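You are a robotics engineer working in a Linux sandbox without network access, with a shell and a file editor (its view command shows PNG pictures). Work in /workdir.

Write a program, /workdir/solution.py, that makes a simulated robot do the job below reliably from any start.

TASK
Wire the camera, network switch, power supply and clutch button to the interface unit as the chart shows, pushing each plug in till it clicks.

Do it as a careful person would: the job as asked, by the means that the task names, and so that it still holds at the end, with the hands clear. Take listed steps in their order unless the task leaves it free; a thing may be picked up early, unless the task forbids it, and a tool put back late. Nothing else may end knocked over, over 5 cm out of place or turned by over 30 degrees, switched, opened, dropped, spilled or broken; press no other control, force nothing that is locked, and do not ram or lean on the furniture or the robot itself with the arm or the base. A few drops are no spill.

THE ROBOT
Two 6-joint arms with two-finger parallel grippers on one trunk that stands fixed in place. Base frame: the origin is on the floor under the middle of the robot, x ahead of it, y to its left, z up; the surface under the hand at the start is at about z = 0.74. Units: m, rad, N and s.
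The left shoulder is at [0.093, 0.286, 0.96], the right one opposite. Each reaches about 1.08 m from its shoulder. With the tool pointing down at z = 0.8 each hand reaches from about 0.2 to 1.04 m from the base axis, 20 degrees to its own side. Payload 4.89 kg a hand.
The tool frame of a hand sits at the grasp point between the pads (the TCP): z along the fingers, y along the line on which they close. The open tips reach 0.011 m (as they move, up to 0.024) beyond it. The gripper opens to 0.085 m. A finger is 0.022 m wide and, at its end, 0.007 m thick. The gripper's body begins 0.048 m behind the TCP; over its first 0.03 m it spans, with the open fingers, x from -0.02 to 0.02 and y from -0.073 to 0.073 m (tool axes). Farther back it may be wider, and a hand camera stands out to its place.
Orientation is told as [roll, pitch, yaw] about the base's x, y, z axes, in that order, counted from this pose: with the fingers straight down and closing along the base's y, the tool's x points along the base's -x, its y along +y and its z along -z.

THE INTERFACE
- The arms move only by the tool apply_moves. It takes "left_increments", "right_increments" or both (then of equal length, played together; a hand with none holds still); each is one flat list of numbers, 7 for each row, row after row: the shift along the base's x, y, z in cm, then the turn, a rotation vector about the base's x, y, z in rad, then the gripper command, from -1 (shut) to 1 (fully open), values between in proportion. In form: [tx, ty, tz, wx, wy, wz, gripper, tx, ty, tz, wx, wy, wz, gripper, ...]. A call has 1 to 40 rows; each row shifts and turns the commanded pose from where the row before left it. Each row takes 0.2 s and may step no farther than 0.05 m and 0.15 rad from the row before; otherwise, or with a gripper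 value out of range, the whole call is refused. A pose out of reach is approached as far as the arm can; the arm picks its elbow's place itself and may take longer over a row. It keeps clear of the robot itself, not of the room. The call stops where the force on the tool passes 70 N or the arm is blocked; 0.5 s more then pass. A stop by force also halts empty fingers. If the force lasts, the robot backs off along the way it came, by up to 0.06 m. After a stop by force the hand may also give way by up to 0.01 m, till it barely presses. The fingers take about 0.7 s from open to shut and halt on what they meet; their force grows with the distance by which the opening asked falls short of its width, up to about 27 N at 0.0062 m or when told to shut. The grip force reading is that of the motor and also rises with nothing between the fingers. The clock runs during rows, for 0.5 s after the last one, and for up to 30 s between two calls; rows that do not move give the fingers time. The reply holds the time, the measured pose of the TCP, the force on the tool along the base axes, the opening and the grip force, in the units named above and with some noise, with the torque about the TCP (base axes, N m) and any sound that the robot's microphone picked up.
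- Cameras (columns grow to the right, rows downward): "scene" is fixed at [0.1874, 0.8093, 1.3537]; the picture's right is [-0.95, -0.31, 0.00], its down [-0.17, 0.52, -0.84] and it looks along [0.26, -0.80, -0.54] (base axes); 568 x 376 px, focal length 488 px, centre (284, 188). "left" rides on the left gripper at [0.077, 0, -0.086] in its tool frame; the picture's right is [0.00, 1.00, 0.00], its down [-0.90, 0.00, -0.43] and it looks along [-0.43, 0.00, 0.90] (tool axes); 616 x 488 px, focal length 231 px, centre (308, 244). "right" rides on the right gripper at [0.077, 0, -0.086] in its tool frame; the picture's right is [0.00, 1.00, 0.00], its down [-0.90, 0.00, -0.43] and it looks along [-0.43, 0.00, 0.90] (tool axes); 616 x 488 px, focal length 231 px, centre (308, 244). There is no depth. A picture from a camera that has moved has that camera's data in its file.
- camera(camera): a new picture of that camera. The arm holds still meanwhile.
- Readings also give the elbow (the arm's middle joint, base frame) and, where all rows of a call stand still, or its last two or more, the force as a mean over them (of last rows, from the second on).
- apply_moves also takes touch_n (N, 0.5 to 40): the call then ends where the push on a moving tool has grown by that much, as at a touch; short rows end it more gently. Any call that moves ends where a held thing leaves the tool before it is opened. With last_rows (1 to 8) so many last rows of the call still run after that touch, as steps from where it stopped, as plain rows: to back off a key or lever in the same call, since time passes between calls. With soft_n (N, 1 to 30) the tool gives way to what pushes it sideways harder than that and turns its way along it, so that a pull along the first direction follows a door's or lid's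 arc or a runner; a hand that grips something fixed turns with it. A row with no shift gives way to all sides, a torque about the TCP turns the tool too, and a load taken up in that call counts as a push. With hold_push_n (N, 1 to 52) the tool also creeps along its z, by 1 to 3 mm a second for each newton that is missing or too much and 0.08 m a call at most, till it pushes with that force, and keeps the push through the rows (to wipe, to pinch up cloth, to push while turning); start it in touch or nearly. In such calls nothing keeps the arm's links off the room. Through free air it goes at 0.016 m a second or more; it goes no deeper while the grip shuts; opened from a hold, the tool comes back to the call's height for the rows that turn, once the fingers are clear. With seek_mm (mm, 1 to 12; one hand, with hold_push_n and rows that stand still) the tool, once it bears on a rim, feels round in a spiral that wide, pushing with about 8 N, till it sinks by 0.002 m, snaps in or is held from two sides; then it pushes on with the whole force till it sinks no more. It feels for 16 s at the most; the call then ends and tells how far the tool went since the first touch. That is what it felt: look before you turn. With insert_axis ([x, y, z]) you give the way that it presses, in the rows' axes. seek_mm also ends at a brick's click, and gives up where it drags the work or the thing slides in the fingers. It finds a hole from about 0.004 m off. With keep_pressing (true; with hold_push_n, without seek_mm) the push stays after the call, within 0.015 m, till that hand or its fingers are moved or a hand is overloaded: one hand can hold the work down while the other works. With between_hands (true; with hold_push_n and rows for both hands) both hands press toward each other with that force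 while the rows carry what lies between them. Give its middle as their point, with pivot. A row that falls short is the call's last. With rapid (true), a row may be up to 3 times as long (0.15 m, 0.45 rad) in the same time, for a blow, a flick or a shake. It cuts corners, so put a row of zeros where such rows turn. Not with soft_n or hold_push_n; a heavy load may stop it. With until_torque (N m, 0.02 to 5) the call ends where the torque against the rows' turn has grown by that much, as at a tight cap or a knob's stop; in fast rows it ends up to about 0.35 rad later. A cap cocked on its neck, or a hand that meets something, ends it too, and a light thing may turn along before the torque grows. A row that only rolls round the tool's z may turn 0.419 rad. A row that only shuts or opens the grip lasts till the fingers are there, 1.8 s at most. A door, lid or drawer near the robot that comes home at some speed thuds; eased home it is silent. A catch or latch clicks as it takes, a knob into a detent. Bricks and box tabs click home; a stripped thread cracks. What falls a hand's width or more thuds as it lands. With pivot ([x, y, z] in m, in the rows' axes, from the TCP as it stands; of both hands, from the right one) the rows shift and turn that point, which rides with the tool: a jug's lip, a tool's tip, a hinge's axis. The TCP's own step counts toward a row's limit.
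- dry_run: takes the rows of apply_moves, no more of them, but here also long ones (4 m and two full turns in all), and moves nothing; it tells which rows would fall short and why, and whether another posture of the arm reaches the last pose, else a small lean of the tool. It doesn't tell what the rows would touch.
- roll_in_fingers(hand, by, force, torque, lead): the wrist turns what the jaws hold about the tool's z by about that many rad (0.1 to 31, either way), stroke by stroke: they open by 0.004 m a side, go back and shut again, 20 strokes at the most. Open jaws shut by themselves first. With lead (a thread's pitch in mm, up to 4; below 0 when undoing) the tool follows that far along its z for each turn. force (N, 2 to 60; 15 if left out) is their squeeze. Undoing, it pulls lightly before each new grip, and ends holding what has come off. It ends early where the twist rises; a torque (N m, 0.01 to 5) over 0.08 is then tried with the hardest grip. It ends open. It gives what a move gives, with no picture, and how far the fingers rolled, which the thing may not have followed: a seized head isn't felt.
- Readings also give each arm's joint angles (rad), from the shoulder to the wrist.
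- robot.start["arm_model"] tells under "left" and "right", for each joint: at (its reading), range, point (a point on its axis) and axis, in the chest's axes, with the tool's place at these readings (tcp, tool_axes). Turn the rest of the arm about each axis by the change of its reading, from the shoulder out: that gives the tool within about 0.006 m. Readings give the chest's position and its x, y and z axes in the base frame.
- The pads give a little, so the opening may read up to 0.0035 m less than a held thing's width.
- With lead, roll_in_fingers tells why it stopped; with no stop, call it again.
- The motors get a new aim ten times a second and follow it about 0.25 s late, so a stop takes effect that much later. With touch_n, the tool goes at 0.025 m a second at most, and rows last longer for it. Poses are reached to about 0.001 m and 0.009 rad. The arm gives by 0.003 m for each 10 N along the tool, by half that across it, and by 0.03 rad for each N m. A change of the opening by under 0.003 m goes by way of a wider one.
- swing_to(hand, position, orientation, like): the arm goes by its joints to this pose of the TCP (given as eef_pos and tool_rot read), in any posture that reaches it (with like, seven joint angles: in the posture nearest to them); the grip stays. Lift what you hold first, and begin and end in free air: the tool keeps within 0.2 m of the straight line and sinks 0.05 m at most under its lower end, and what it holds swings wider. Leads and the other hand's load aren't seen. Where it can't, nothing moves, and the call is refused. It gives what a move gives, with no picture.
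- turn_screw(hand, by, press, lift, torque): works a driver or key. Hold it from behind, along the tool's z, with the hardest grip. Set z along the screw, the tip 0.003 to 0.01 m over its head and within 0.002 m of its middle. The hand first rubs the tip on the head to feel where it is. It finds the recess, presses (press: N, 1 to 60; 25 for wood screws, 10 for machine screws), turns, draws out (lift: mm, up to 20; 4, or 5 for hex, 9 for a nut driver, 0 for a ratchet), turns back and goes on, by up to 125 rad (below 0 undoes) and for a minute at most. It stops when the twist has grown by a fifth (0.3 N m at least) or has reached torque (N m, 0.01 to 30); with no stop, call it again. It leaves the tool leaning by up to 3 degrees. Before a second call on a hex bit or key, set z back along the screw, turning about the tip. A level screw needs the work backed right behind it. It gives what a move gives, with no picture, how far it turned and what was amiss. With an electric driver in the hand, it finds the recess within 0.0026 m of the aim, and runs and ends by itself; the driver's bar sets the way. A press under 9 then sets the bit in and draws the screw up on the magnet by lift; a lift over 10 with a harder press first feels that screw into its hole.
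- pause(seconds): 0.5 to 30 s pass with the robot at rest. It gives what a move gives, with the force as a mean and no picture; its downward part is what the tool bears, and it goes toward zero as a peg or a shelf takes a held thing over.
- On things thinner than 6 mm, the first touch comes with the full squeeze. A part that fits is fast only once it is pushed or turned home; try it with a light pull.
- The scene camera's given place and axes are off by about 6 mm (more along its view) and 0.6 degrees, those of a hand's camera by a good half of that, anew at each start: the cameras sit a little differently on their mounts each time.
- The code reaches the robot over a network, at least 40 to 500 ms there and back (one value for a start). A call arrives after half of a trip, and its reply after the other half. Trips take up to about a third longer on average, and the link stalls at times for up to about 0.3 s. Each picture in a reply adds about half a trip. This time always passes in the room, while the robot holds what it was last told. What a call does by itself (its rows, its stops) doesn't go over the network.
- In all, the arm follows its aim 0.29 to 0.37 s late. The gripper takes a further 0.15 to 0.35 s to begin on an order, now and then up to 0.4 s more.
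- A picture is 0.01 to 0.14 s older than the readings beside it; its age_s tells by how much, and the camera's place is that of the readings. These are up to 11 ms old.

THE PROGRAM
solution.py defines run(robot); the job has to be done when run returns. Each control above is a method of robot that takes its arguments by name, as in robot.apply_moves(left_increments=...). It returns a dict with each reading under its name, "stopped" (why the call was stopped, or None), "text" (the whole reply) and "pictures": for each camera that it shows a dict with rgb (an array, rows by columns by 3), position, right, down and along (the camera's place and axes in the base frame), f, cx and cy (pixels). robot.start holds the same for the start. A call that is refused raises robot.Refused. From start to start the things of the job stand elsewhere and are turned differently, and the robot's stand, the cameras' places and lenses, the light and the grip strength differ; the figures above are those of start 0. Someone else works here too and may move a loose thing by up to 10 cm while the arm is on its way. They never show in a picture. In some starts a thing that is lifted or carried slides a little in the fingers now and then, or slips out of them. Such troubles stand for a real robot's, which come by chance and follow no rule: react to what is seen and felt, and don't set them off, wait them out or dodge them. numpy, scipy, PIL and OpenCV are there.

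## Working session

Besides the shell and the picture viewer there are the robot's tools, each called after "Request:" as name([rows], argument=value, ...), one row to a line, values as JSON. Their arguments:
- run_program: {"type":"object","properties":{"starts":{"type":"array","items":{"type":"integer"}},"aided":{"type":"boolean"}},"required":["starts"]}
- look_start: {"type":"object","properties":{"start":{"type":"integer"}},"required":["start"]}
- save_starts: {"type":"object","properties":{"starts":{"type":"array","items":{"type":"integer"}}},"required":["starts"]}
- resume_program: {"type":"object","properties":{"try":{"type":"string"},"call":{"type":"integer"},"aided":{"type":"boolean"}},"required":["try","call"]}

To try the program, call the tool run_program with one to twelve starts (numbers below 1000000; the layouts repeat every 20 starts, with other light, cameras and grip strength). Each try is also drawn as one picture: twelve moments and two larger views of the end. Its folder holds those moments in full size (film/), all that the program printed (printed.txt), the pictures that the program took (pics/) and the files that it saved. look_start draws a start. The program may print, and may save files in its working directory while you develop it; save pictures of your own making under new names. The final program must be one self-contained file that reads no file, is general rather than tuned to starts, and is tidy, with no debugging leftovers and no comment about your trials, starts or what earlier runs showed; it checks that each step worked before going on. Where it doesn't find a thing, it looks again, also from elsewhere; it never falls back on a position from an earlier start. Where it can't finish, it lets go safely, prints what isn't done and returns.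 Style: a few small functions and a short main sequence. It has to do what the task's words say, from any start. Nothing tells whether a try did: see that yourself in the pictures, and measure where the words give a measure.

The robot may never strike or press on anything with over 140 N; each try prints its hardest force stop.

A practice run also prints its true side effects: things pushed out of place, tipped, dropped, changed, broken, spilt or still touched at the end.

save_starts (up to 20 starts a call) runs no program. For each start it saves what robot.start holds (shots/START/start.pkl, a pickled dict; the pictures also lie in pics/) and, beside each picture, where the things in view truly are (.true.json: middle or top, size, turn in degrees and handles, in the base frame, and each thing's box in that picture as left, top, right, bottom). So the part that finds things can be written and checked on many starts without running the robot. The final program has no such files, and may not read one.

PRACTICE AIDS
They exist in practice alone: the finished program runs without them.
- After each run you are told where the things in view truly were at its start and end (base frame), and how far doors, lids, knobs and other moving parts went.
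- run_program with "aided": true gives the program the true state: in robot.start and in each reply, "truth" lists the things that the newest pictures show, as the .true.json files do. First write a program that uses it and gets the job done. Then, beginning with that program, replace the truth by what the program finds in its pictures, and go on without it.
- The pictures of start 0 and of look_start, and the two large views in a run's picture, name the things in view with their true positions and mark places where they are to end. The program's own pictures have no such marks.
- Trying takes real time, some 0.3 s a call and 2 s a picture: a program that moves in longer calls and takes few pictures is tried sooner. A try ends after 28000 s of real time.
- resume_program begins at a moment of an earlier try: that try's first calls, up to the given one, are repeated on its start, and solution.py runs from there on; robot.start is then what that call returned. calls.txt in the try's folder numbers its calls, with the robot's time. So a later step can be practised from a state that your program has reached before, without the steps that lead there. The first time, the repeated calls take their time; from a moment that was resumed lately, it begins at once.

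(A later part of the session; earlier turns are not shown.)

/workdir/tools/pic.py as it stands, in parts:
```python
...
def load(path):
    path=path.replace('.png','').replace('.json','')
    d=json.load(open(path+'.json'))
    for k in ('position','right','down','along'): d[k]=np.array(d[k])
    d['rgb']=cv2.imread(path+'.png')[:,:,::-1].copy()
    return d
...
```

```bash
cd /workdir && cat src/c_plugs.py src/d_hand.py
```

```text
# ---------------------------------------------------------------- plugs

class Plug:
    """A plug's pose: the middle of its body's front face, and its axes (ahead, left, up) as columns."""

    def __init__(self, colour, front, axes, match=0.0):
        self.colour, self.front, self.axes, self.match = colour, front, axes, match
        self.ahead = axes[:, 0]
        self.middle = front - self.ahead * BODY / 2
        self.tip = front + self.ahead * PIN[colour]
        self.yaw = np.arctan2(self.ahead[1], self.ahead[0])

    def shifted(self, change):
        """The plug moved along its own axes by change[:3] and turned about its middle by change[3:6]."""
        axes = self.axes @ turn(change[3:6])
        return Plug(self.colour, self.middle + self.axes @ change[:3] + axes[:, 0] * BODY / 2, axes)

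    def carried(self, old, new):
        """The plug after a hand that holds it went from the pose `old` to `new`."""
        rotation = new[1] @ old[1].T
        return Plug(self.colour, new[0] + rotation @ (self.front - old[0]), rotation @ self.axes)

    def parts(self):
        """Corner points of the body, the strain relief, the metal end and the space of the cable."""
        ring = np.exp(2j * np.pi * np.arange(16) / 16)
        round_plug = WIDTH[self.colour] == THICK
        box = np.array([a * y + 1j * b * z for a in (-1, 1) for b in (-1, 1) for y, z in ((9, 6), (8, 7))]) / 1000
        body = ring * THICK / 2 if round_plug else box
        pin = ring * 0.003 if round_plug else box * 0.65
        shapes = (((0, body), (-BODY, body)),
                  ((-BODY, ring * 0.004), (-BODY - RELIEF, ring * 0.0027)),
                  ((0, pin), (PIN[self.colour], pin)),
                  ((-BODY - RELIEF, ring * 0.004), (-BODY - 0.03, ring * 0.012)))
        return [self.front + np.concatenate([np.stack([x + 0 * c.real, c.real, c.imag], 1) for x, c in shape])
                @ self.axes.T for shape in shapes]


def depth_inside(corners, pixels):
    """How many pixels deep each pixel lies in the convex hull of the corners; below 0 outside it."""
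    hull = corners[cv2.convexHull(np.float32(corners), returnPoints=False).ravel()]
    edges = np.roll(hull, -1, 0) - hull
    normals = edges[:, ::-1] * [-1, 1] / (np.linalg.norm(edges, axis=1, keepdims=True) + 1e-9)
    return (pixels @ normals.T - (hull * normals).sum(1)).min(1)


def outline_pixels(view, plug, cover, margin):
    """The pixels on and round the plug that nothing else may hide, and how much of each has its colour."""
    body, relief, pin, cable = (view.project(part) for part in plug.parts())
    both = np.concatenate([body, relief])
    low = np.clip(both.min(0) - margin, 0, cover.shape[::-1]).astype(int)
    high = np.clip(both.max(0) + margin + 1, 0, cover.shape[::-1]).astype(int)
    pixels = np.mgrid[low[0]:high[0], low[1]:high[1]].reshape(2, -1).T
    depth = np.maximum(depth_inside(body, pixels), depth_inside(relief, pixels))
    hidden = ndimage.binary_dilation(view.others(plug.colour) > 0.5, iterations=2)[pixels[:, 1], pixels[:, 0]]
    hidden |= (depth_inside(cable, pixels) > 0) & (depth < 1)
    if (view.place - plug.front) @ plug.ahead > 0:
        hidden |= depth_inside(pin, pixels) > -1
    pixels = pixels[(depth > -margin) & ~hidden]
    return pixels.astype(float), cover[pixels[:, 1], pixels[:, 0]]


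def fit_plug(views, plug, spread):
    """Move the plug till its outline fits the views; `spread` is how far each of its six ways may be off."""
    covers = [view.coverage(plug.colour) for view in views]
    change = np.zeros(6)

    def drawn(v, softness):
        body, relief = plug.shifted(v).parts()[:2]
        depth = [np.maximum(depth_inside(view.project(body), pixels), depth_inside(view.project(relief), pixels))
                 for view, (pixels, _) in zip(views, samples)]
        return 0.5 + 0.5 * np.tanh(np.concatenate(depth) / softness)

    for margin, softness in ((8, 2.0), (4, 0.9)):
        samples = [outline_pixels(view, plug.shifted(change), cover, margin) for view, cover in zip(views, covers)]
        seen = np.concatenate([values for _, values in samples])
        if seen.sum() < 30:
            return plug.shifted(change)
        change = least_squares(lambda v: np.concatenate([0.6 * (drawn(v, softness) - seen), v / spread]),
                               change, x_scale=spread, max_nfev=15, ftol=1e-3).x
    fitted, model = plug.shifted(change), drawn(change, softness)
    fitted.match = np.minimum(model, seen).sum() / np.maximum(model, seen).sum()
    return fitted


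LYING = np.array([0.005, 0.005, 0.0002, 0.02, 0.01, 0.3])


def plug_templates(colour):
    """Seen from above at 1 mm a pixel, pointing down the rows: weights for the lead's colour and for metal."""
    along, across = np.mgrid[-36:37, -36:37]
    across, half = abs(across), WIDTH[colour] * 500
    zones = (((abs(along) <= 14) & (across < half), 1.0),
             ((along < -16) & (along > -30) & (across < 3), 0.25),
             ((abs(along) <= 14) & (across > half + 3) & (across < half + 8), -0.5),
             ((along < -20) & (along > -28) & (across > 6) & (across < 11), -0.15),
             ((along > 19) & (along < 28) & (across < half), -0.35))
    pin = (along > 16) & (along < 15 + PIN[colour] * 1000) & (across < half - 3)
    return np.float32(sum(zone * weight / zone.sum() for zone, weight in zones)), np.float32(0.25 * pin / pin.sum())


def find_plugs(view, colour, face_x, centre, radius):
    """The plugs of this colour that lie on the table in front of the devices, within `radius` of `centre`."""
    xs = np.arange(max(centre[0] - radius, face_x - 0.4), min(centre[0] + radius, face_x + 0.03), 0.001)
    ys = centre[1] + np.arange(-radius, radius, 0.001)
    table = grid((TABLE_Z + THICK / 2) * Z, X, xs, Y, ys)
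    own, metal = view.sample(view.masks[colour], table), view.sample(view.masks["metal"], table)
    own += 0.4 * view.sample(view.others(colour), table) * ndimage.maximum_filter(own, 9)
    own[xs > face_x] = 0
    templates, scores = plug_templates(colour), []
    for degrees in range(0, 360, 10):
        kernels = (cv2.warpAffine(t, cv2.getRotationMatrix2D((36, 36), degrees, 1), t.shape) for t in templates)
        scores.append(sum(cv2.filter2D(image, -1, kernel, borderType=cv2.BORDER_CONSTANT)
                          for image, kernel in zip((own, metal), kernels)))
    best, angle, plugs = np.max(scores, 0), np.argmax(scores, 0), []
    for _ in range(4):
        i, j = np.unravel_index(best.argmax(), best.shape)
        if best[i, j] < 0.75:
            break
        axes = turn(np.radians(10 * angle[i, j]) * Z)
        plugs.append(fit_plug([view], Plug(colour, table[i, j] + axes[:, 0] * BODY / 2, axes), LYING))
        offset = (table - table[i, j]) @ axes
        best[(abs(offset[..., 0] + 0.005) < 0.033) & (abs(offset[..., 1]) < 0.012)] = 0
    return [plug for plug in plugs if plug.match > 0.6]



def trace_cable(view, plug):
    """Points 6 mm apart along a lying plug's cable, each with the heading that leads back to the plug."""
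    image = view.masks[plug.colour] + 0.5 * view.others(plug.colour)
    point, yaw = plug.front - plug.ahead * (BODY + 0.015), plug.yaw
    point[2] = TABLE_Z + 0.003
    bends, reach, cable = np.linspace(-0.4, 0.4, 17), np.arange(2, 16)[:, None] * 0.001, []
    for _ in range(40):
        cable.append((point, yaw))
        scores = view.sample(image, point - heading(yaw + bends)[:, None] * reach).mean(1) - 0.2 * abs(bends)
        if scores.max() < 0.3:
            break
        yaw = yaw + bends[scores.argmax()]
        point = point - 0.006 * heading(yaw)
    return cable


class Clutter:
    """What lies on the table round a plug: points of other leads, and of all that isn't seen to be bare table."""

    def __init__(self, view, plug):
        steps = np.arange(-0.3, 0.3, 0.0015)
        table = grid(plug.middle * [1, 1, 0] + (TABLE_Z + 0.005) * Z, X, steps, Y, steps)
        self.foreign = table[view.sample(view.others(plug.colour), table) > 0.5]
        self.things = table[view.sample(1 - view.not_table(), table) < 0.5]

    def hinders(self, grip, held_width, ahead):
        """Whether a finger would land on something, or another lead crosses up to `ahead` of the pads' middle."""
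        outer, count = grip.width / 2 + FINGER_THICK + 0.0015, 0
        for points, front, inner in ((self.foreign, ahead, 0), (self.things, FINGER_HALF, held_width / 2 + 0.004)):
            along, across, _ = ((points - grip.pad) @ turn(grip.angles[0] * Z)).T
            beside = (abs(along) < FINGER_HALF + 0.002) & (abs(across) < outer)
            before = (along > 0) & (along < front) & (abs(across) < held_width / 2)
            count += ((beside | before) & (abs(across) >= inner)).sum()
        return count > 3


# ---------------------------------------------------------------- hands

class Hand:
    """One arm. Its poses are asked for as a place and the angles (yaw, lean, roll) of `tool_axes`."""

    def __init__(self, robot, side):
        self.robot, self.side = robot, side
        self.mount, self.angles, self.heard, self.parked = np.zeros(6), np.zeros(3), set(), False
        self.read(robot.start)
        self.width = self.opening
        self.take_pose_as_aim()

    def read(self, reply):
        self.place = np.array(reply[self.side + "_eef_pos"])
        self.axes = Rotation.from_euler("xyz", reply[self.side + "_tool_rot"]).as_matrix() @ TOOL_DOWN
        self.pose = self.place, self.axes
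        self.opening = reply[self.side + "_opening"]
        self.heard |= {word for word in ("snap", "pop") if word in str(reply.get("heard"))}

    def take_pose_as_aim(self):
        yaw, roll, pitch = Rotation.from_matrix(self.axes @ TOOL_DOWN).as_euler("ZXY")
        self.aim, self.angles = self.pose, np.array([self.angles[0] + wrap(yaw - self.angles[0]), -pitch, roll])

    def rows(self, path, step, step_turn):
        """The rows that take the commanded pose through the path's places and angles."""
        (place, axes), angles, rows = self.aim, self.angles, []
        for goal, goal_angles in path:
            start, swing = place, np.subtract(goal_angles, angles)
            count = int(max(np.linalg.norm(goal - start) / step, abs(swing).sum() / step_turn)) + 1
            for share in np.arange(1, count + 1) / count:
                next_place, next_axes = start + share * (goal - start), tool_axes(*(angles + share * swing))
                rows.append([*(next_place - place) * 100, *Rotation.from_matrix(next_axes @ axes.T).as_rotvec()])
                place, axes = next_place, next_axes
            angles = angles + swing
        return rows

    def arguments(self, rows):
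        grip = min(self.width / 0.0425 - 1, 1)
        return {self.side + "_increments": [float(value) for row in rows for value in (*row, grip)]}

    def reaches(self, *path):
        return "fall short" not in self.robot.dry_run(**self.arguments(self.rows(path, 0.3, 0.7)))["text"]

    def move(self, place=None, angles=None, width=None, step=0.04, rest=0, **options):
        """Go straight to the pose and rest there for some rows; tells whether the hand got there unstopped."""
        place = self.aim[0] if place is None else place
        angles = self.angles if angles is None else np.array(angles, float)
        self.width, self.parked = self.width if width is None else width, False
        rows = self.rows([(place, angles)], step, min(0.11, 5 * step)) + [[0] * 6] * rest
        for first in range(0, len(rows), 40):
            reply = self.robot.apply_moves(**self.arguments(rows[first:first + 40]), **options)
            self.read(reply)
            if reply["stopped"] or "out of reach" in reply["text"] or "hold_push_n" in options:
                self.take_pose_as_aim()
                return False
        self.aim, self.angles = (place, tool_axes(*angles)), angles
        return True

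    def settle(self, place, angles, tolerance):
        """Go to the pose, then take out what the joints' friction leaves of the error."""
        for tries_left in range(6, -1, -1):
            if not self.move(place, angles, step=0.015):
                return False
            error = place - self.place
            twist = Rotation.from_matrix(tool_axes(*angles) @ self.axes.T).as_rotvec()
            twist *= np.linalg.norm(twist) > 0.012
            if not tries_left or (np.linalg.norm(error) < tolerance and not twist.any()):
                return np.linalg.norm(error) < 0.004
            self.aim = place - 0.75 * error, turn(-twist) @ self.aim[1]

    def look(self):
        return View(self.robot.camera(camera=self.side)["pictures"][self.side], self.mount)

    def look_from(self, place, angles, width=None):
        self.move(place, angles, width, rest=2)
        return self.look()

    def let_go(self, width):
        """Open a little and draw the fingers back along themselves."""
        self.move(width=width, rest=1)
        self.move(self.place - 0.05 * self.axes[:, 2], step=0.015)
        self.rise()

    def rise(self):
        if self.place[2] < TRAVEL_Z - 0.01:
            self.move(np.array([self.place[0] - 0.01, self.place[1], TRAVEL_Z]))

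    def park(self):
        if not self.parked:
            self.rise()
            self.move(np.array([0.42, 0.6 if self.side == "left" else -0.6, 1.05]), (0, 0, 0))
            self.parked = True


class Grip:
    """A way to take hold at `pad`, a point on a plug's axis; the fingertips go `depth` below that point."""

    def __init__(self, pad, angles, width, depth=0.0065):
        self.pad, self.angles, self.width = pad, np.array(angles, float), width
        axes = tool_axes(*angles)
        lowest = abs(axes[2]) @ [FINGER_HALF, width / 2 + FINGER_THICK, FINGER_TIP]
        self.place = pad + axes[:, 2] * (lowest - depth) / axes[2, 2]
        self.pose = self.place, self.angles
        self.above = np.array([*self.place[:2], TRAVEL_Z]), self.angles

    def hand_points(self):
        """Points on the fingers, their linkage, the gripper's body and its camera."""
        back, half = np.arange(0, 0.2, 0.006), self.width / 2
        half_x = np.interp(back, [0.037, 0.055, 0.085, 0.09], [FINGER_HALF, 0.02, 0.02, 0.045])
        half_y = np.interp(back, [0.035, 0.047, 0.088], [half + FINGER_THICK, half + 0.032, 0.066])
        points = [np.stack([a * half_x, b * half_y, FINGER_TIP - back], 1)
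                  for a in (-1, 0, 1) for b in np.linspace(-1, 1, 7)]
        points.append([(x, y, -0.072) for x in (0.06, 0.1) for y in (-0.025, 0, 0.025)])
        return self.place + np.concatenate(points) @ tool_axes(*self.angles).T

    def take(self, hand):
        """Lower the open fingers and shut them; fails if they land on something."""
        if not hand.settle(self.place + 0.022 * Z, self.angles, 0.0012):
            return False
        hand.move(self.place, step=0.004, touch_n=4)
        if hand.place[2] - self.place[2] > 0.0045:
            return False
        hand.move(width=0, rest=1)
        return True
```

```bash
cd /workdir && cat src/e_job.py src/z_debug.py; cat tools/ev.sh tools/pm.py
```

```text
# ---------------------------------------------------------------- the bench

def locate_sockets(hands):
    """Find all eight sockets and calibrate both hand cameras on them."""
    left, right = hands["left"], hands["right"]
    left.park()
    for x, y in ((0.45, -0.05), (0.4, 0.1), (0.5, -0.2)):
        sockets = find_unit(right.look_from(np.array([x, y, 0.94]), (0, 0.5, 0)))
        if sockets:
            break
    middle = np.mean(list(sockets.values()), 0)
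    views = []
    for hand, sign in ((right, -1), (left, 1)):
        hand.move(middle + [-0.1, sign * 0.05, 0.16], (0, 0.5, 0))
        for offset, angles in (((-0.09, 0.0, 0.09), (0, 0.5, 0)),
                               ((-0.075, 0.0, 0.06), (0.6, 0.5, 0)),
                               ((-0.075, 0.0, 0.06), (0, 0.55, 0.5)),
                               ((-0.075, 0.0, 0.06), (-0.6, 0.5, 0)),
                               ((-0.075, 0.0, 0.06), (0, 0.55, -0.5)),
                               ((-0.055, sign * 0.052, 0.035), (0, 0.2, 0))):
            views.append((hand.side, hand.look_from(middle + offset, angles)))
        for y in (0.2, 0.325):
            views.append((hand.side, hand.look_from(middle + [-0.06, sign * y, 0.045], (0, 0.3, 0))))
            colour = {0.2: ("red", "yellow"), 0.325: ("green", "blue")}[y][sign > 0]
            sockets[colour, "device"] = find_device(views[-1][1], colour, sockets[colour, "unit"])
        views.append((hand.side, hand.look_from(middle + [-0.1, sign * 0.25, 0.08], (0, 0.5, 0))))
        hand.park()
    mounts = {side: hand.mount for side, hand in hands.items()}
    for _ in range(3):
        sightings = adjust(views, sockets, mounts)
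    log('sightings', len(sightings), np.sort([s[2] for s in sightings])[[len(sightings)//2,-2,-1]], [sum(s[1]==k for s in sightings) for k in sockets], mounts, np.array(list(sockets.values())).T)
    for side, hand in hands.items():
        hand.mount = mounts[side]
    return sockets


class Bench:
    """The hands, the sockets, which of these hold their plug, and the places where a grip has failed."""

    def __init__(self, hands, sockets):
        self.hands, self.sockets, self.seated, self.failed = hands, sockets, set(), []
        self.face_x, self.middle_y = np.mean(list(sockets.values()), 0)[:2]

    def use(self, side):
        self.hands[OTHER[side]].park()
        return self.hands[side]

    def allows(self, grip):
        """Whether the grip is a new one and keeps the hand off the devices and the seated plugs."""
        x, y, z = grip.hand_points().T
        ahead, height = x - self.face_x, z - TABLE_Z
        camera_post = abs(y - self.sockets["blue", "device"][1]) < 0.05
        hits = (ahead > -0.004) & (height < np.where(camera_post, 0.19, 0.095))
        for key in self.seated:
            hits |= (ahead > -0.048) & (abs(y - self.sockets[key][1]) < 0.014) & (z < SOCKET_Z + 0.012)
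        return not hits.any() and all(np.linalg.norm(grip.pad - pad) > 0.008 for pad in self.failed)

    def loose_plugs(self, view, colour, centre, radius):
        plugs = find_plugs(view, colour, self.face_x, centre, radius)
        seated = [view.project(self.sockets[key] - BODY / 2 * X) for key in self.seated if key[0] == colour]
        return [plug for plug in plugs if all(np.linalg.norm(view.project(plug.middle) - s) > 15 for s in seated)]


def search(bench, hand, colour, count):
    """Look over the table for that many loose plugs; those nearest to the devices come first."""
    plugs = []
    for x, y, z, yaw in ((-0.12, 0, 0.22, 0), (-0.1, -0.2, 0.2, 0), (-0.1, 0.2, 0.21, 0), (-0.22, 0, 0.2, 0)):
        view = hand.look_from(np.array([bench.face_x + x, bench.middle_y + y, TABLE_Z + z]), (yaw, 0, 0))
        for plug in sorted(bench.loose_plugs(view, colour, view.place, 0.4), key=lambda p: -p.match):
            if all(np.linalg.norm(plug.middle - known.middle) > 0.015 for known in plugs):
                plugs.append(plug)
                check('survey', plug)
        if len(plugs) >= count:
            break
    return sorted(plugs[:count], key=lambda p: -p.middle[0])


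def look_down_on(bench, hand, plug):
    """A view from straight above the plug, and the plug as it shows there, or None."""
    near_post = plug.middle[0] > bench.face_x - 0.12 and plug.middle[1] > bench.sockets["blue", "device"][1] - 0.13
    place = np.array([plug.middle[0] + 0.055, plug.middle[1], TABLE_Z + (0.22 if near_post else 0.14)])
    view = hand.look_from(place, (0, -0.2, 0))
    plugs = bench.loose_plugs(view, plug.colour, plug.middle, 0.05)
    return view, min(plugs, key=lambda p: np.linalg.norm(p.middle - plug.middle), default=None)


# ---------------------------------------------------------------- freeing a plug

def open_place(bench, clutter, plug, cable):
    """Where to draw the last point of this stretch of cable, so that the plug trails onto open table."""
    (start, yaw), length = cable[-1], 0.03 + 0.006 * (len(cable) - 1)
    moved = cKDTree([plug.tip, plug.front, plug.middle] + [point for point, _ in cable])
    things = np.concatenate([clutter.foreign, clutter.things[moved.query(clutter.things)[0] > 0.018]])
    ways, distances = (part.ravel() for part in np.meshgrid(np.linspace(-1.5, 1.5, 21), np.arange(0.05, 0.17, 0.01)))
    goals = start - heading(yaw + ways) * distances[:, None]
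    yaws = np.arctan2(*(plug.middle - goals).T[1::-1])
    ends = goals + heading(yaws) * length
    room = np.min([cKDTree(things).query(ends + heading(yaws) * s)[0] for s in (-0.015, 0, 0.02)], 0)
    scores = (np.minimum(room, 0.035) - 0.05 * distances - 0.02 * np.maximum(abs(yaws) - 1.6, 0)
              - np.maximum(ends[:, 0] - bench.face_x + 0.08, 0) - 10 * np.maximum(goals[:, 0] - bench.face_x + 0.06, 0)
              - np.maximum(bench.face_x - 0.26 - goals[:, 0], 0))
    return goals[scores.argmax()], yaws[scores.argmax()]


def drag_clear(bench, hand, view, plug):
    """Pinch the cable as near to the plug as there is room, and draw the plug onto open table."""
    clutter, cable = Clutter(view, plug), trace_cable(view, plug)
    for k, (point, yaw) in enumerate(cable):
        rolls = (0,) if k else (0, 0.3, -0.3, 0.5, -0.5)
        for angles in [(wrap(yaw + half_turn), 0, roll) for roll in rolls for half_turn in (0, np.pi)]:
            grip = Grip(point, angles, 0.016, depth=0.004)
            if not bench.allows(grip) or clutter.hinders(grip, 0.006, 0):
                continue
            goal, goal_yaw = open_place(bench, clutter, plug, cable[:k + 1])
            end = Grip(goal, grip.angles + [wrap(goal_yaw - yaw), 0, 0], 0.016, depth=0.001)
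            if not hand.reaches(grip.above, grip.pose, end.pose):
                continue
            log('-- drag', k, len(cable), grip.pad, grip.angles, '->', goal, goal_yaw)
            hand.move(*grip.above, grip.width)
            if grip.take(hand) and hand.opening > 0.0005:
                hand.move(hand.place + 0.018 * Z, step=0.01)
                hand.move(end.place + 0.016 * Z, end.angles, step=0.005, touch_n=6)
                hand.move(np.array([*hand.place[:2], end.place[2]]), step=0.005, touch_n=3)
            bench.failed.append(grip.pad)
            hand.let_go(grip.width)
            return True
    return False


# ---------------------------------------------------------------- plugging in

HELD = np.array([0.002, 0.0005, 0.002, 0.01, 0.15, 0.02])


def body_grip(plug, lean):
    return Grip(plug.front - plug.ahead * PAD_BACK, (plug.yaw, lean, 0), WIDTH[plug.colour] + 0.011)


def choose_grip(bench, hand, view, plug, key):
    """A grip on the plug's body that is free, within reach and fit for this socket, or None."""
    clutter = Clutter(view, plug)
    for lean in (0.3, 0.45) if key == ("blue", "device") else (0.1, 0.3, 0.45):
        grip = body_grip(plug, lean)
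        seat = body_grip(Plug(plug.colour, bench.sockets[key], np.eye(3)), lean)
        if (bench.allows(grip) and not clutter.hinders(grip, WIDTH[plug.colour], PAD_BACK + PIN[plug.colour])
                and hand.reaches(grip.above, grip.pose, grip.above, seat.above, seat.pose)):
            return grip
    return None


def pick(bench, hand, plug, grip):
    """Take the plug; gives it as it sits in the tool's frame, or None."""
    hand.move(*grip.above, grip.width)
    seen = fit_plug([hand.look_from(grip.place + 0.05 * Z, grip.angles)], plug, LYING)
    check('close', seen)
    if seen.match < 0.6 or np.linalg.norm(seen.middle - plug.middle) > 0.005:
        return None
    lean = grip.angles[1]
    grip = Grip(body_grip(seen, lean).pad, (grip.angles[0] + wrap(seen.yaw - plug.yaw), lean, 0), grip.width)
    if not grip.take(hand) or abs(hand.opening - WIDTH[plug.colour]) > 0.002:
        bench.failed.append(grip.pad)
        hand.let_go(grip.width)
        return None
    axes = hand.axes @ tool_axes(0, lean, 0).T
    held = Plug(plug.colour, seen.front - axes[:, 1] * ((seen.front - hand.place) @ axes[:, 1]), axes)
    return held.carried(hand.pose, (np.zeros(3), np.eye(3)))


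def as_held(hand, held):
    """The plug in the tool's frame as the camera shows it, or None if it has slid too far."""
    expected = held.carried((np.zeros(3), np.eye(3)), hand.pose)
    seen = fit_plug([hand.look()], expected, HELD)
    check('carried', expected)
    check('fit', seen)
    slip = np.linalg.norm(seen.tip - expected.tip)
    log('slip', slip, (seen.tip - expected.tip), np.arcsin(seen.ahead[2]))
    if seen.match < 0.7 or slip > 0.008 or seen.ahead @ expected.ahead < np.cos(0.2):
        return None
    return held if slip < 0.003 else seen.carried(hand.pose, (np.zeros(3), np.eye(3)))


def push_home(hand, touch, colour):
    """Push on from `touch`, where the plug's tip meets the socket; feel for the hole if it bears on the rim."""
    hand.heard.discard("snap")
    hand.move(touch + 0.006 * X, step=0.002, touch_n=6)
    if hand.place[0] - touch[0] > 0.003 and "snap" not in hand.heard:
        hand.move(touch + (PIN[colour] + 0.009) * X, step=0.002, touch_n=17)
    if "snap" not in hand.heard:
        hand.move(rest=3, hold_push_n=18, seek_mm=5, insert_axis=[1, 0, 0])
    log('depth', hand.place - touch, hand.heard)
    return "snap" in hand.heard


def insert(hand, held, socket, lean):
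    """Carry the plug high over the other leads to its socket and push it in; tells whether it clicked."""
    angles = (0, lean, 0)
    touch = socket - tool_axes(*angles) @ held.tip
    high = np.array([touch[0] - 0.07, touch[1], TABLE_Z + 0.2])
    first = hand.place + 0.25 * (high - hand.place)
    for place, turned, step in ((hand.place + 0.03 * Z, hand.angles, 0.01),
                                (np.array([*first[:2], high[2]]), hand.angles, 0.025),
                                (high, angles, 0.025),
                                (touch - 0.025 * X + 0.02 * Z, angles, 0.025),
                                (touch - 0.018 * X, angles, 0.015)):
        if not hand.move(place, turned, step=step) or hand.opening < THICK - 0.003:
            return False
    held = as_held(hand, held)
    if held is None:
        return False
    touch = socket - tool_axes(*angles) @ held.tip
    return hand.settle(touch - 0.005 * X, angles, 0.0008) and push_home(hand, touch, held.colour)


def put_back(hand, grip):
    """Lay the plug down where it was taken, if it is still in the fingers."""
    hand.move(hand.place - 0.03 * X * (hand.place[2] < TRAVEL_Z), step=0.01)
    hand.rise()
    if hand.opening > 0.002:
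        hand.move(*grip.above, step=0.025)
        hand.move(grip.place + 0.03 * Z, step=0.025)
        hand.move(grip.place + 0.002 * Z, step=0.004, touch_n=4)
    hand.let_go(grip.width)


def plug_in(bench, hand, plug, grip, key):
    held = pick(bench, hand, plug, grip)
    if held is None:
        hand.rise()
    elif insert(hand, held, bench.sockets[key], grip.angles[1]):
        bench.seated.add(key)
        hand.let_go(grip.width)
    else:
        put_back(hand, grip)


def work_on(bench, hand, colour, ends):
    """Plug in one loose end of the lead, or else draw one clear; tells whether this hand could do either."""
    blocked = []
    for plug, end in zip(search(bench, hand, colour, len(ends)), ends):
        view, plug = look_down_on(bench, hand, plug)
        if plug is None:
            continue
        check('above', plug)
        grip = choose_grip(bench, hand, view, plug, (colour, end))
        log('=====', colour, end, 'BLOCKED' if grip is None else grip.angles)
        if grip is not None:
            plug_in(bench, hand, plug, grip, (colour, end))
            return True
        blocked.append((view, plug))
    return any(drag_clear(bench, hand, view, plug) for view, plug in blocked)


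def wire(bench, colour):
    side = SIDE[colour]
    for _ in range(10):
        ends = [end for end in ("unit", "device") if (colour, end) not in bench.seated]
        if not ends:
            return
        if not work_on(bench, bench.use(side), colour, ends):
            side = OTHER[side]


def inspect(bench):
    """Look at each plug that has clicked in, and strike off those that have come out again."""
    for key in sorted(bench.seated, key=lambda key: bench.sockets[key][1]):
        socket = bench.sockets[key]
        hand = bench.use("left" if socket[1] > bench.middle_y else "right")
        if hand.parked:
            hand.move(socket + [-0.1, 0, 0.16], (0, 0, 0), 0.06)
        view = hand.look_from(socket + [-0.06, 0, 0.085], (0, 0.1, 0), 0.06)
        seen = fit_plug([view], Plug(key[0], socket, np.eye(3)), np.array([0.004, 0.001, 0.0003, 0.01, 0.01, 0.03]))
        log('inspect', key, round(seen.match, 2), (seen.front - socket) * 1000)
        check('seat', seen)
        if seen.match < 0.6:
            bench.seated.remove(key)


def run(robot):
    hands = {side: Hand(robot, side) for side in ("left", "right")}
    bench = Bench(hands, locate_sockets(hands))
    for _ in range(2):
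        for colour in DEVICE:
            wire(bench, colour)
        inspect(bench)
        if len(bench.seated) == len(bench.sockets):
            break
    for hand in hands.values():
        hand.park()
    print("Not plugged:", set(bench.sockets) - bench.seated)


# ==== DEBUG
import time, pickle
np.set_printoptions(precision=4, suppress=True, linewidth=200)
_LOG = open('log.txt', 'w'); _T = {'t0': time.time(), 'n': 0, 'time': 0}
def log(*a):
    print(*a, file=_LOG, flush=True)
def check(tag, plug):
    ts = [t for t in (_T.get('truth') or []) if t['name'] == plug.colour + ' plug']
    mid = plug.front + plug.ahead * (PIN[plug.colour] - 0.04) / 2
    txt = f"  ?{tag} {plug.colour} at {np.round(mid,4)} yaw {np.degrees(plug.yaw):.0f} pitch {np.degrees(np.arcsin(plug.ahead[2])):.1f} m {plug.match:.2f}"
    if ts:
        t = min(ts, key=lambda t: np.linalg.norm(t['centre'] - mid))
        txt += f" ERR {np.round((mid - t['centre']) @ turn(plug.yaw*Z) * 1000, 1)} yaw {(np.degrees(plug.yaw) - 90 - t['yaw'] + 180) % 360 - 180:.0f} true tilt {t.get('tilt')} z {t.get('foot_top_z')}"
    log(txt)
class _Spy:
    def __init__(s, robot):
        s.robot = robot; s.Refused = robot.Refused
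        s.start = robot.start if 'left_eef_pos' in robot.start else robot.pause(seconds=0.5)
    def __getattr__(s, name):
        def call(**kw):
            r = getattr(s.robot, name)(**kw); _T['n'] += 1
            if name == 'camera':
                t = r.get('truth'); _T['truth'] = t['things'] if isinstance(t, dict) else t
                _T['pic'] = _T.get('pic', 0) + 1
                log(f"#{_T['n']} PIC{_T['pic']} {kw['camera']}")
            elif name == 'apply_moves':
                sd = 'left' if 'left_increments' in kw else 'right'
                opts = {k: v for k, v in kw.items() if 'increments' not in k}
                notes = [l[:110] for l in r['text'].split('\n') if l.startswith(('heard', 'stopped', 'the ', sd + ' hand'))]
                log(f"#{_T['n']} t{r['time_s']:.0f}/{time.time()-_T['t0']:.0f} {sd[0]} n{len(kw[sd+'_increments'])//7}", r[sd+'_eef_pos'], r[sd+'_tool_rot'], 'F', r.get(sd+'_mean force', r[sd+'_contact_force']), 'op', r[sd+'_opening'], opts or '', *notes)
            elif name == 'dry_run' and 'short' in r['text']:
                log(f"#{_T['n']} dry", r['text'][:120])
            return r
        return call
_run = run
def run(robot):
    _run(_Spy(robot))
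#!/bin/bash
# events of a run
grep -E "=====|^-- |^depth|^slip|^inspect|PIC|left the tool|pop|out of reach|dry|!!" runs/$1*/log.txt | awk '/PIC/{p=$2; next} {print p, substr($0,1,130)}' | sed -n "${2:-1},${3:-400}p"
"""python3 tools/pm.py runprefix cols scale n1 n2 ...  -> v/a.png  (n = PIC number in log)"""
import sys, glob
sys.path.insert(0, '/workdir/tools')
from PIL import Image, ImageDraw
def pics(run):
    d = sorted(glob.glob(f'/workdir/runs/{run}*'))[0]
    return [p for p in sorted(glob.glob(d + '/pics/*.png'), key=lambda p: int(p.split('/')[-1].split('_')[0])) if not p.split('/')[-1].startswith('000')]
if __name__ == '__main__':
    run, cols, scale = sys.argv[1], int(sys.argv[2]), float(sys.argv[3])
    P = pics(run); ims = []
    for a in sys.argv[4:]:
        crop = a.endswith('c'); n = int(a.rstrip('c'))
        im = Image.open(P[n - 1 if n > 0 else n]).convert('RGB')
        if crop: im = im.crop((154, 170, 462, 414))
        im = im.resize((int(616 * scale), int(488 * scale)), Image.LANCZOS)
        ImageDraw.Draw(im).text((4, 4), a, fill=(255, 255, 255)); ims.append(im)
    w, h = ims[0].size
    out = Image.new('RGB', (w * min(cols, len(ims)), h * ((len(ims) + cols - 1) // cols)))
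    for k, im in enumerate(ims): out.paste(im, (w * (k % cols), h * (k // cols)))
    out.save('/workdir/v/a.png')
```

```bash
cd /workdir && ls runs/ && ls runs/012_start0* && tools/ev.sh 012_start0 1 60
```

```text
002_start13
003_start0
004_start0
005_start0
006_start0
007_start0
008_start0
009_start0
010_start0
011_start1
012_start0
012_start1
012_start4
calls.txt
film
film.png
log.txt
pics
printed.txt
solution.py
PIC21 ===== blue unit [1.9107 0.1    0.    ]
PIC23 slip 0.0019395297714485096 [0.0013 0.0007 0.0013] 0.02306515119825061
PIC23 depth [ 0.0088 -0.0001 -0.0001] {'snap'}
PIC25 ===== blue device [1.841 0.3   0.   ]
PIC27 slip 0.002139969308039404 [ 0.0013  0.0003 -0.0017] -0.05587285268228681
PIC27 depth [0.0095 0.0002 0.0021] {'snap'}
PIC29 ===== yellow unit BLOCKED
PIC30 ===== yellow device [1.8635 0.1    0.    ]
PIC32 slip 0.001352096348519412 [ 0.001   0.0005 -0.0008] 0.03348343343114053
PIC32 depth [ 0.0123 -0.0003 -0.0001] {'snap'}
PIC34 ===== yellow unit BLOCKED
PIC34 -- drag 0 24 [0.4949 0.1054 0.743 ] [-0.3304  0.      0.3   ] -> [0.4562 0.0595 0.743 ] 0.49382814412473675
PIC36 ===== yellow unit [-0.4489  0.1     0.    ]
PIC38 slip 0.004098356026597202 [ 0.002   0.0006 -0.0035] -0.056190796106274005
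PIC38 depth [ 0.015   0.0002 -0.0019] {'snap'}
PIC40 ===== red unit BLOCKED
PIC41 ===== red device BLOCKED
PIC41 -- drag 0 40 [0.394  0.1922 0.743 ] [-1.6261  0.      0.    ] -> [0.4472 0.2884 0.743 ] -1.9811083403918037
PIC43 ===== red unit [-1.5886  0.1     0.    ]
PIC45 slip 0.0020718158286589824 [ 0.0015  0.0002 -0.0014] -0.007940558658792306
PIC45 depth [ 0.0098 -0.0005  0.0005] {'snap'}
PIC47 ===== red device BLOCKED
PIC47 #218 dry right hand would fall short: row 4, 5, 6, 7, 8 (row 4: joint 6 at its end (1 is at the shoulder); short by 0.002 m and 0
PIC47 -- drag 0 10 [0.4028 0.1937 0.743 ] [0.3109 0.     0.    ] -> [0.455  0.0638 0.743 ] 2.160064274397608
PIC49 ===== red device [2.5545 0.1    0.    ]
PIC51 slip 0.001859301762071628 [ 0.0006  0.0005 -0.0017] -0.023547064058573233
PIC51 depth [ 0.0105 -0.0003  0.0001] {'snap'}
PIC53 ===== green unit BLOCKED
PIC54 ===== green device [-1.4901  0.3     0.    ]
PIC56 slip 0.002724027138653481 [ 0.0004 -0.0005  0.0026] 0.0803477975673534
PIC56 depth [ 0.0149 -0.0003 -0.0004] {'snap'}
PIC58 ===== green unit BLOCKED
PIC60 ===== green unit BLOCKED
PIC62 ===== green unit BLOCKED
PIC64 ===== green unit BLOCKED
PIC66 ===== green unit BLOCKED
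PIC68 ===== green unit BLOCKED
PIC70 ===== green unit BLOCKED
PIC72 ===== green unit BLOCKED
PIC74 ===== green unit BLOCKED
PIC75 inspect ('green', 'device') 0.8 [ 1.4301 -0.017   0.0642]
PIC76 inspect ('red', 'device') 0.91 [-0.3965  0.0697 -0.0207]
PIC77 inspect ('red', 'unit') 0.83 [0.6953 0.3567 0.0173]
PIC78 inspect ('blue', 'unit') 0.77 [4.9835 0.8186 0.1801]
PIC79 inspect ('yellow', 'unit') 0.91 [-2.1603 -1.0564 -0.0546]
PIC80 inspect ('yellow', 'device') 0.9 [-1.2572  0.0127 -0.0742]
PIC81 inspect ('blue', 'device') 0.78 [ 5.1187 -0.3037  0.1768]
PIC83 ===== green unit BLOCKED
PIC85 ===== green unit BLOCKED
PIC87 ===== green unit BLOCKED
PIC89 ===== green unit BLOCKED
PIC91 ===== green unit BLOCKED
PIC93 ===== green unit BLOCKED
PIC95 ===== green unit BLOCKED
PIC97 ===== green unit BLOCKED
PIC99 ===== green unit BLOCKED
PIC101 ===== green unit BLOCKED
PIC102 inspect ('green', 'device') 0.8 [ 1.3282 -0.1256  0.0623]
PIC103 inspect ('red', 'device') 0.9 [-0.2546  0.0259 -0.0175]
PIC104 inspect ('red', 'unit') 0.87 [0.1794 0.4081 0.0007]
```

View /workdir/start0/pics/000_scene.png

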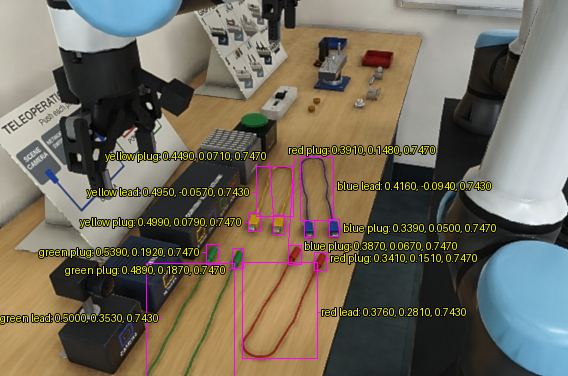

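```bash
cd /workdir && ls shots | head -30 | tr '\n' ' '; python3 - <<'E'
import json,glob,numpy as np
for s in range(20):
    th={}
    for f in glob.glob(f'shots/{s}/pics/*.true.json')+glob.glob(f'shots/{s}/*.true.json'):
        d=json.load(open(f)); d=d['things'] if isinstance(d,dict) else d
        for t in d:
            c=t.get('centre')
            if c: th[(t['name'],tuple(c))]=t
    u=[c for (n,c) in th if 'interface' in n]
    out=f'{s:2d} '
    ref=u[0] if u else (0,0,0)
    out+=f'unit {ref[0]:.2f},{ref[1]:+.2f} '
    for col in ('blue','yellow','red','green'):
        ps=sorted([c for (n,c) in th if n==col+' plug'],reverse=True)
        out+=f'| {col[0]} '+' '.join(f'{(c[0]-ref[0])*100:.0f},{(c[1]-ref[1])*100:+.0f}' for c in ps)+' '
    print(out)
E
```

```text
0 1 10 11 12 13 14 15 16 17 18 19 2 3 4 5 6 7 8 9  0 unit 0.00,+0.00 | b 39,+7 34,+5 | y 50,+8 45,+7 | r 39,+15 34,+15 | g 54,+19 49,+19 
 1 unit 0.00,+0.00 | b 32,-15 27,-16 | y 46,-12 41,-13 | r 32,+0 27,-1 | g 41,+1 37,-1 
 2 unit 0.00,+0.00 | b 43,-18 38,-21 | y 57,-22 53,-20 | r 42,-2 37,-2 | g 55,-10 51,-7 
 3 unit 0.00,+0.00 | b 34,-10 29,-10 | y 39,-3 34,-1 | r 31,+10 26,+10 | g 45,+17 40,+16 
 4 unit 0.00,+0.00 | b 40,-17 35,-16 | y 50,-18 45,-21 | r 51,+10 46,+9 | g 51,-6 46,-9 
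 5 unit 0.00,+0.00 | b 42,-7 38,-6 | y 54,-4 49,-6 | r 41,+10 36,+10 | g 56,+27 52,+25 
 6 unit 0.00,+0.00 | b 35,-15 | y 47,-14 42,-12 | r  | g 46,-1 41,-3 
 7 unit 0.00,+0.00 | b 35,-11 30,-12 | y 41,-5 37,-2 | r 31,+15 26,+14 | g 49,+15 44,+15 
 8 unit 0.00,+0.00 | b 35,-11 30,-10 | y 48,+4 43,+4 | r 34,+11 29,+9 | g 48,+20 44,+18 
 9 unit 0.00,+0.00 | b 38,-14 33,-15 | y 52,-25 47,-24 | r 39,+2 34,+2 | g 52,+1 48,+3 
10 unit 0.00,+0.00 | b 44,-15 39,-14 | y 55,-14 49,-13 | r 41,-2 36,-1 | g 55,+7 50,+7 
11 unit 0.00,+0.00 | b 48,-10 44,-12 | y 61,-10 56,-8 | r 48,+3 44,+1 | g 61,+1 56,+0 
12 unit 0.00,+0.00 | b 38,+2 34,-1 | y 51,-6 46,-9 | r 46,+20 41,+20 | g 51,+4 46,+6 
13 unit 0.00,+0.00 | b 41,+7 36,+7 | y 57,-5 52,-5 | r 45,+25 40,+26 | g 55,+25 51,+28 
14 unit 0.00,+0.00 | b 47,-12 42,-11 | y 60,-16 55,-16 | r 51,+15 46,+16 | g 61,+6 56,+8 
15 unit 0.00,+0.00 | b 47,+5 43,+2 | y 60,-3 56,-5 | r 49,+17 44,+15 | g 61,+20 56,+18 
16 unit 0.00,+0.00 | b 30,-14 25,-14 | y 41,-11 36,-12 | r 26,-2 20,-2 | g 40,+1 35,+3 
17 unit 0.00,+0.00 | b 43,+2 38,+1 | y 54,-4 50,-5 | r 41,+9 36,+8 | g 56,+7 51,+6 
18 unit 0.00,+0.00 | b 38,-6 33,-7 | y 52,-22 46,-19 | r 38,+5 33,+7 | g 47,+0 42,+1 
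19 unit 0.00,+0.00 | b 42,-5 37,-6 | y 53,-12 48,-12 | r 45,+8 40,+6 | g 57,+14 52,+14 
```

```bash
cd /workdir && sed -n '1,12p' runs/012_start0*/calls.txt | cut -c1-160; grep -n "#16[0-9] \|#17[0-2] " runs/012_start0*/log.txt | cut -c1-170; python3 tools/pm.py 012_start0 2 1 20 39
```

```text
1 2.0 s apply_moves
2 4.1 s apply_moves
3 4.2 s camera
4 9.6 s apply_moves
5 11.3 s apply_moves
6 11.4 s camera
7 13.8 s apply_moves
8 13.9 s camera
9 17.3 s apply_moves
10 17.4 s camera
11 20.9 s apply_moves
12 21.0 s camera
194:#160 t279/337 l n2 [0.515, 0.1781, 0.8021] [0.002, -0.101, -0.004] F [0.2, 0.8, 0.2] op 0.0183 
195:#161 PIC38 left
199:#162 t280/340 l n1 [0.5246, 0.1778, 0.8048] [0.002, -0.101, -0.004] F [0.1, 0.1, -0.7] op 0.0183 
200:#163 t281/342 l n1 [0.5256, 0.1781, 0.8032] [0.002, -0.103, -0.003] F [0.5, 1.0, -0.5] op 0.0183 
201:#164 t283/346 l n6 [0.5326, 0.1777, 0.8027] [0.002, -0.098, -0.005] F [-0.6, 0.5, -0.7] op 0.0183 {'touch_n': 6} stopped in row 6 (left hand): the force on the tool c
202:#165 t287/353 l n4 [0.5456, 0.1778, 0.8015] [0.005, -0.059, -0.002] F [-6.97, 0.12, -0.82] op 0.0183 {'hold_push_n': 18, 'seek_mm': 5, 'insert_axis': [1, 0, 0]} the l
204:#166 t289/354 l n2 [0.5456, 0.1778, 0.8015] [0.005, -0.059, -0.002] F [-0.22, -0.04, -0.16] op 0.0287 
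205:#167 t290/356 l n4 [0.543, 0.1771, 0.8517] [0.005, -0.059, -0.002] F [0.2, -0.6, 0.4] op 0.0287 
206:#168 t291/356 l n2 [0.5327, 0.1788, 0.9015] [0.005, -0.061, 0.0] F [0.1, -0.1, 0.3] op 0.0287 
207:#169 t294/358 l n12 [0.4221, 0.6015, 1.048] [0.0, 0.0, 0.004] F [0.2, 0.8, 0.9] op 0.0287 
208:#170 t299/361 r n20 [0.4448, 0.1023, 0.9583] [0.0, -0.004, 0.002] F [0.04, 0.6, 0.14] op 0.085 
209:#171 PIC39 right
212:#172 t305/368 r n5 [0.4486, 0.1637, 0.8785] [0.002, 0.197, 0.004] F [-0.17, 0.86, -0.38] op 0.085 
```

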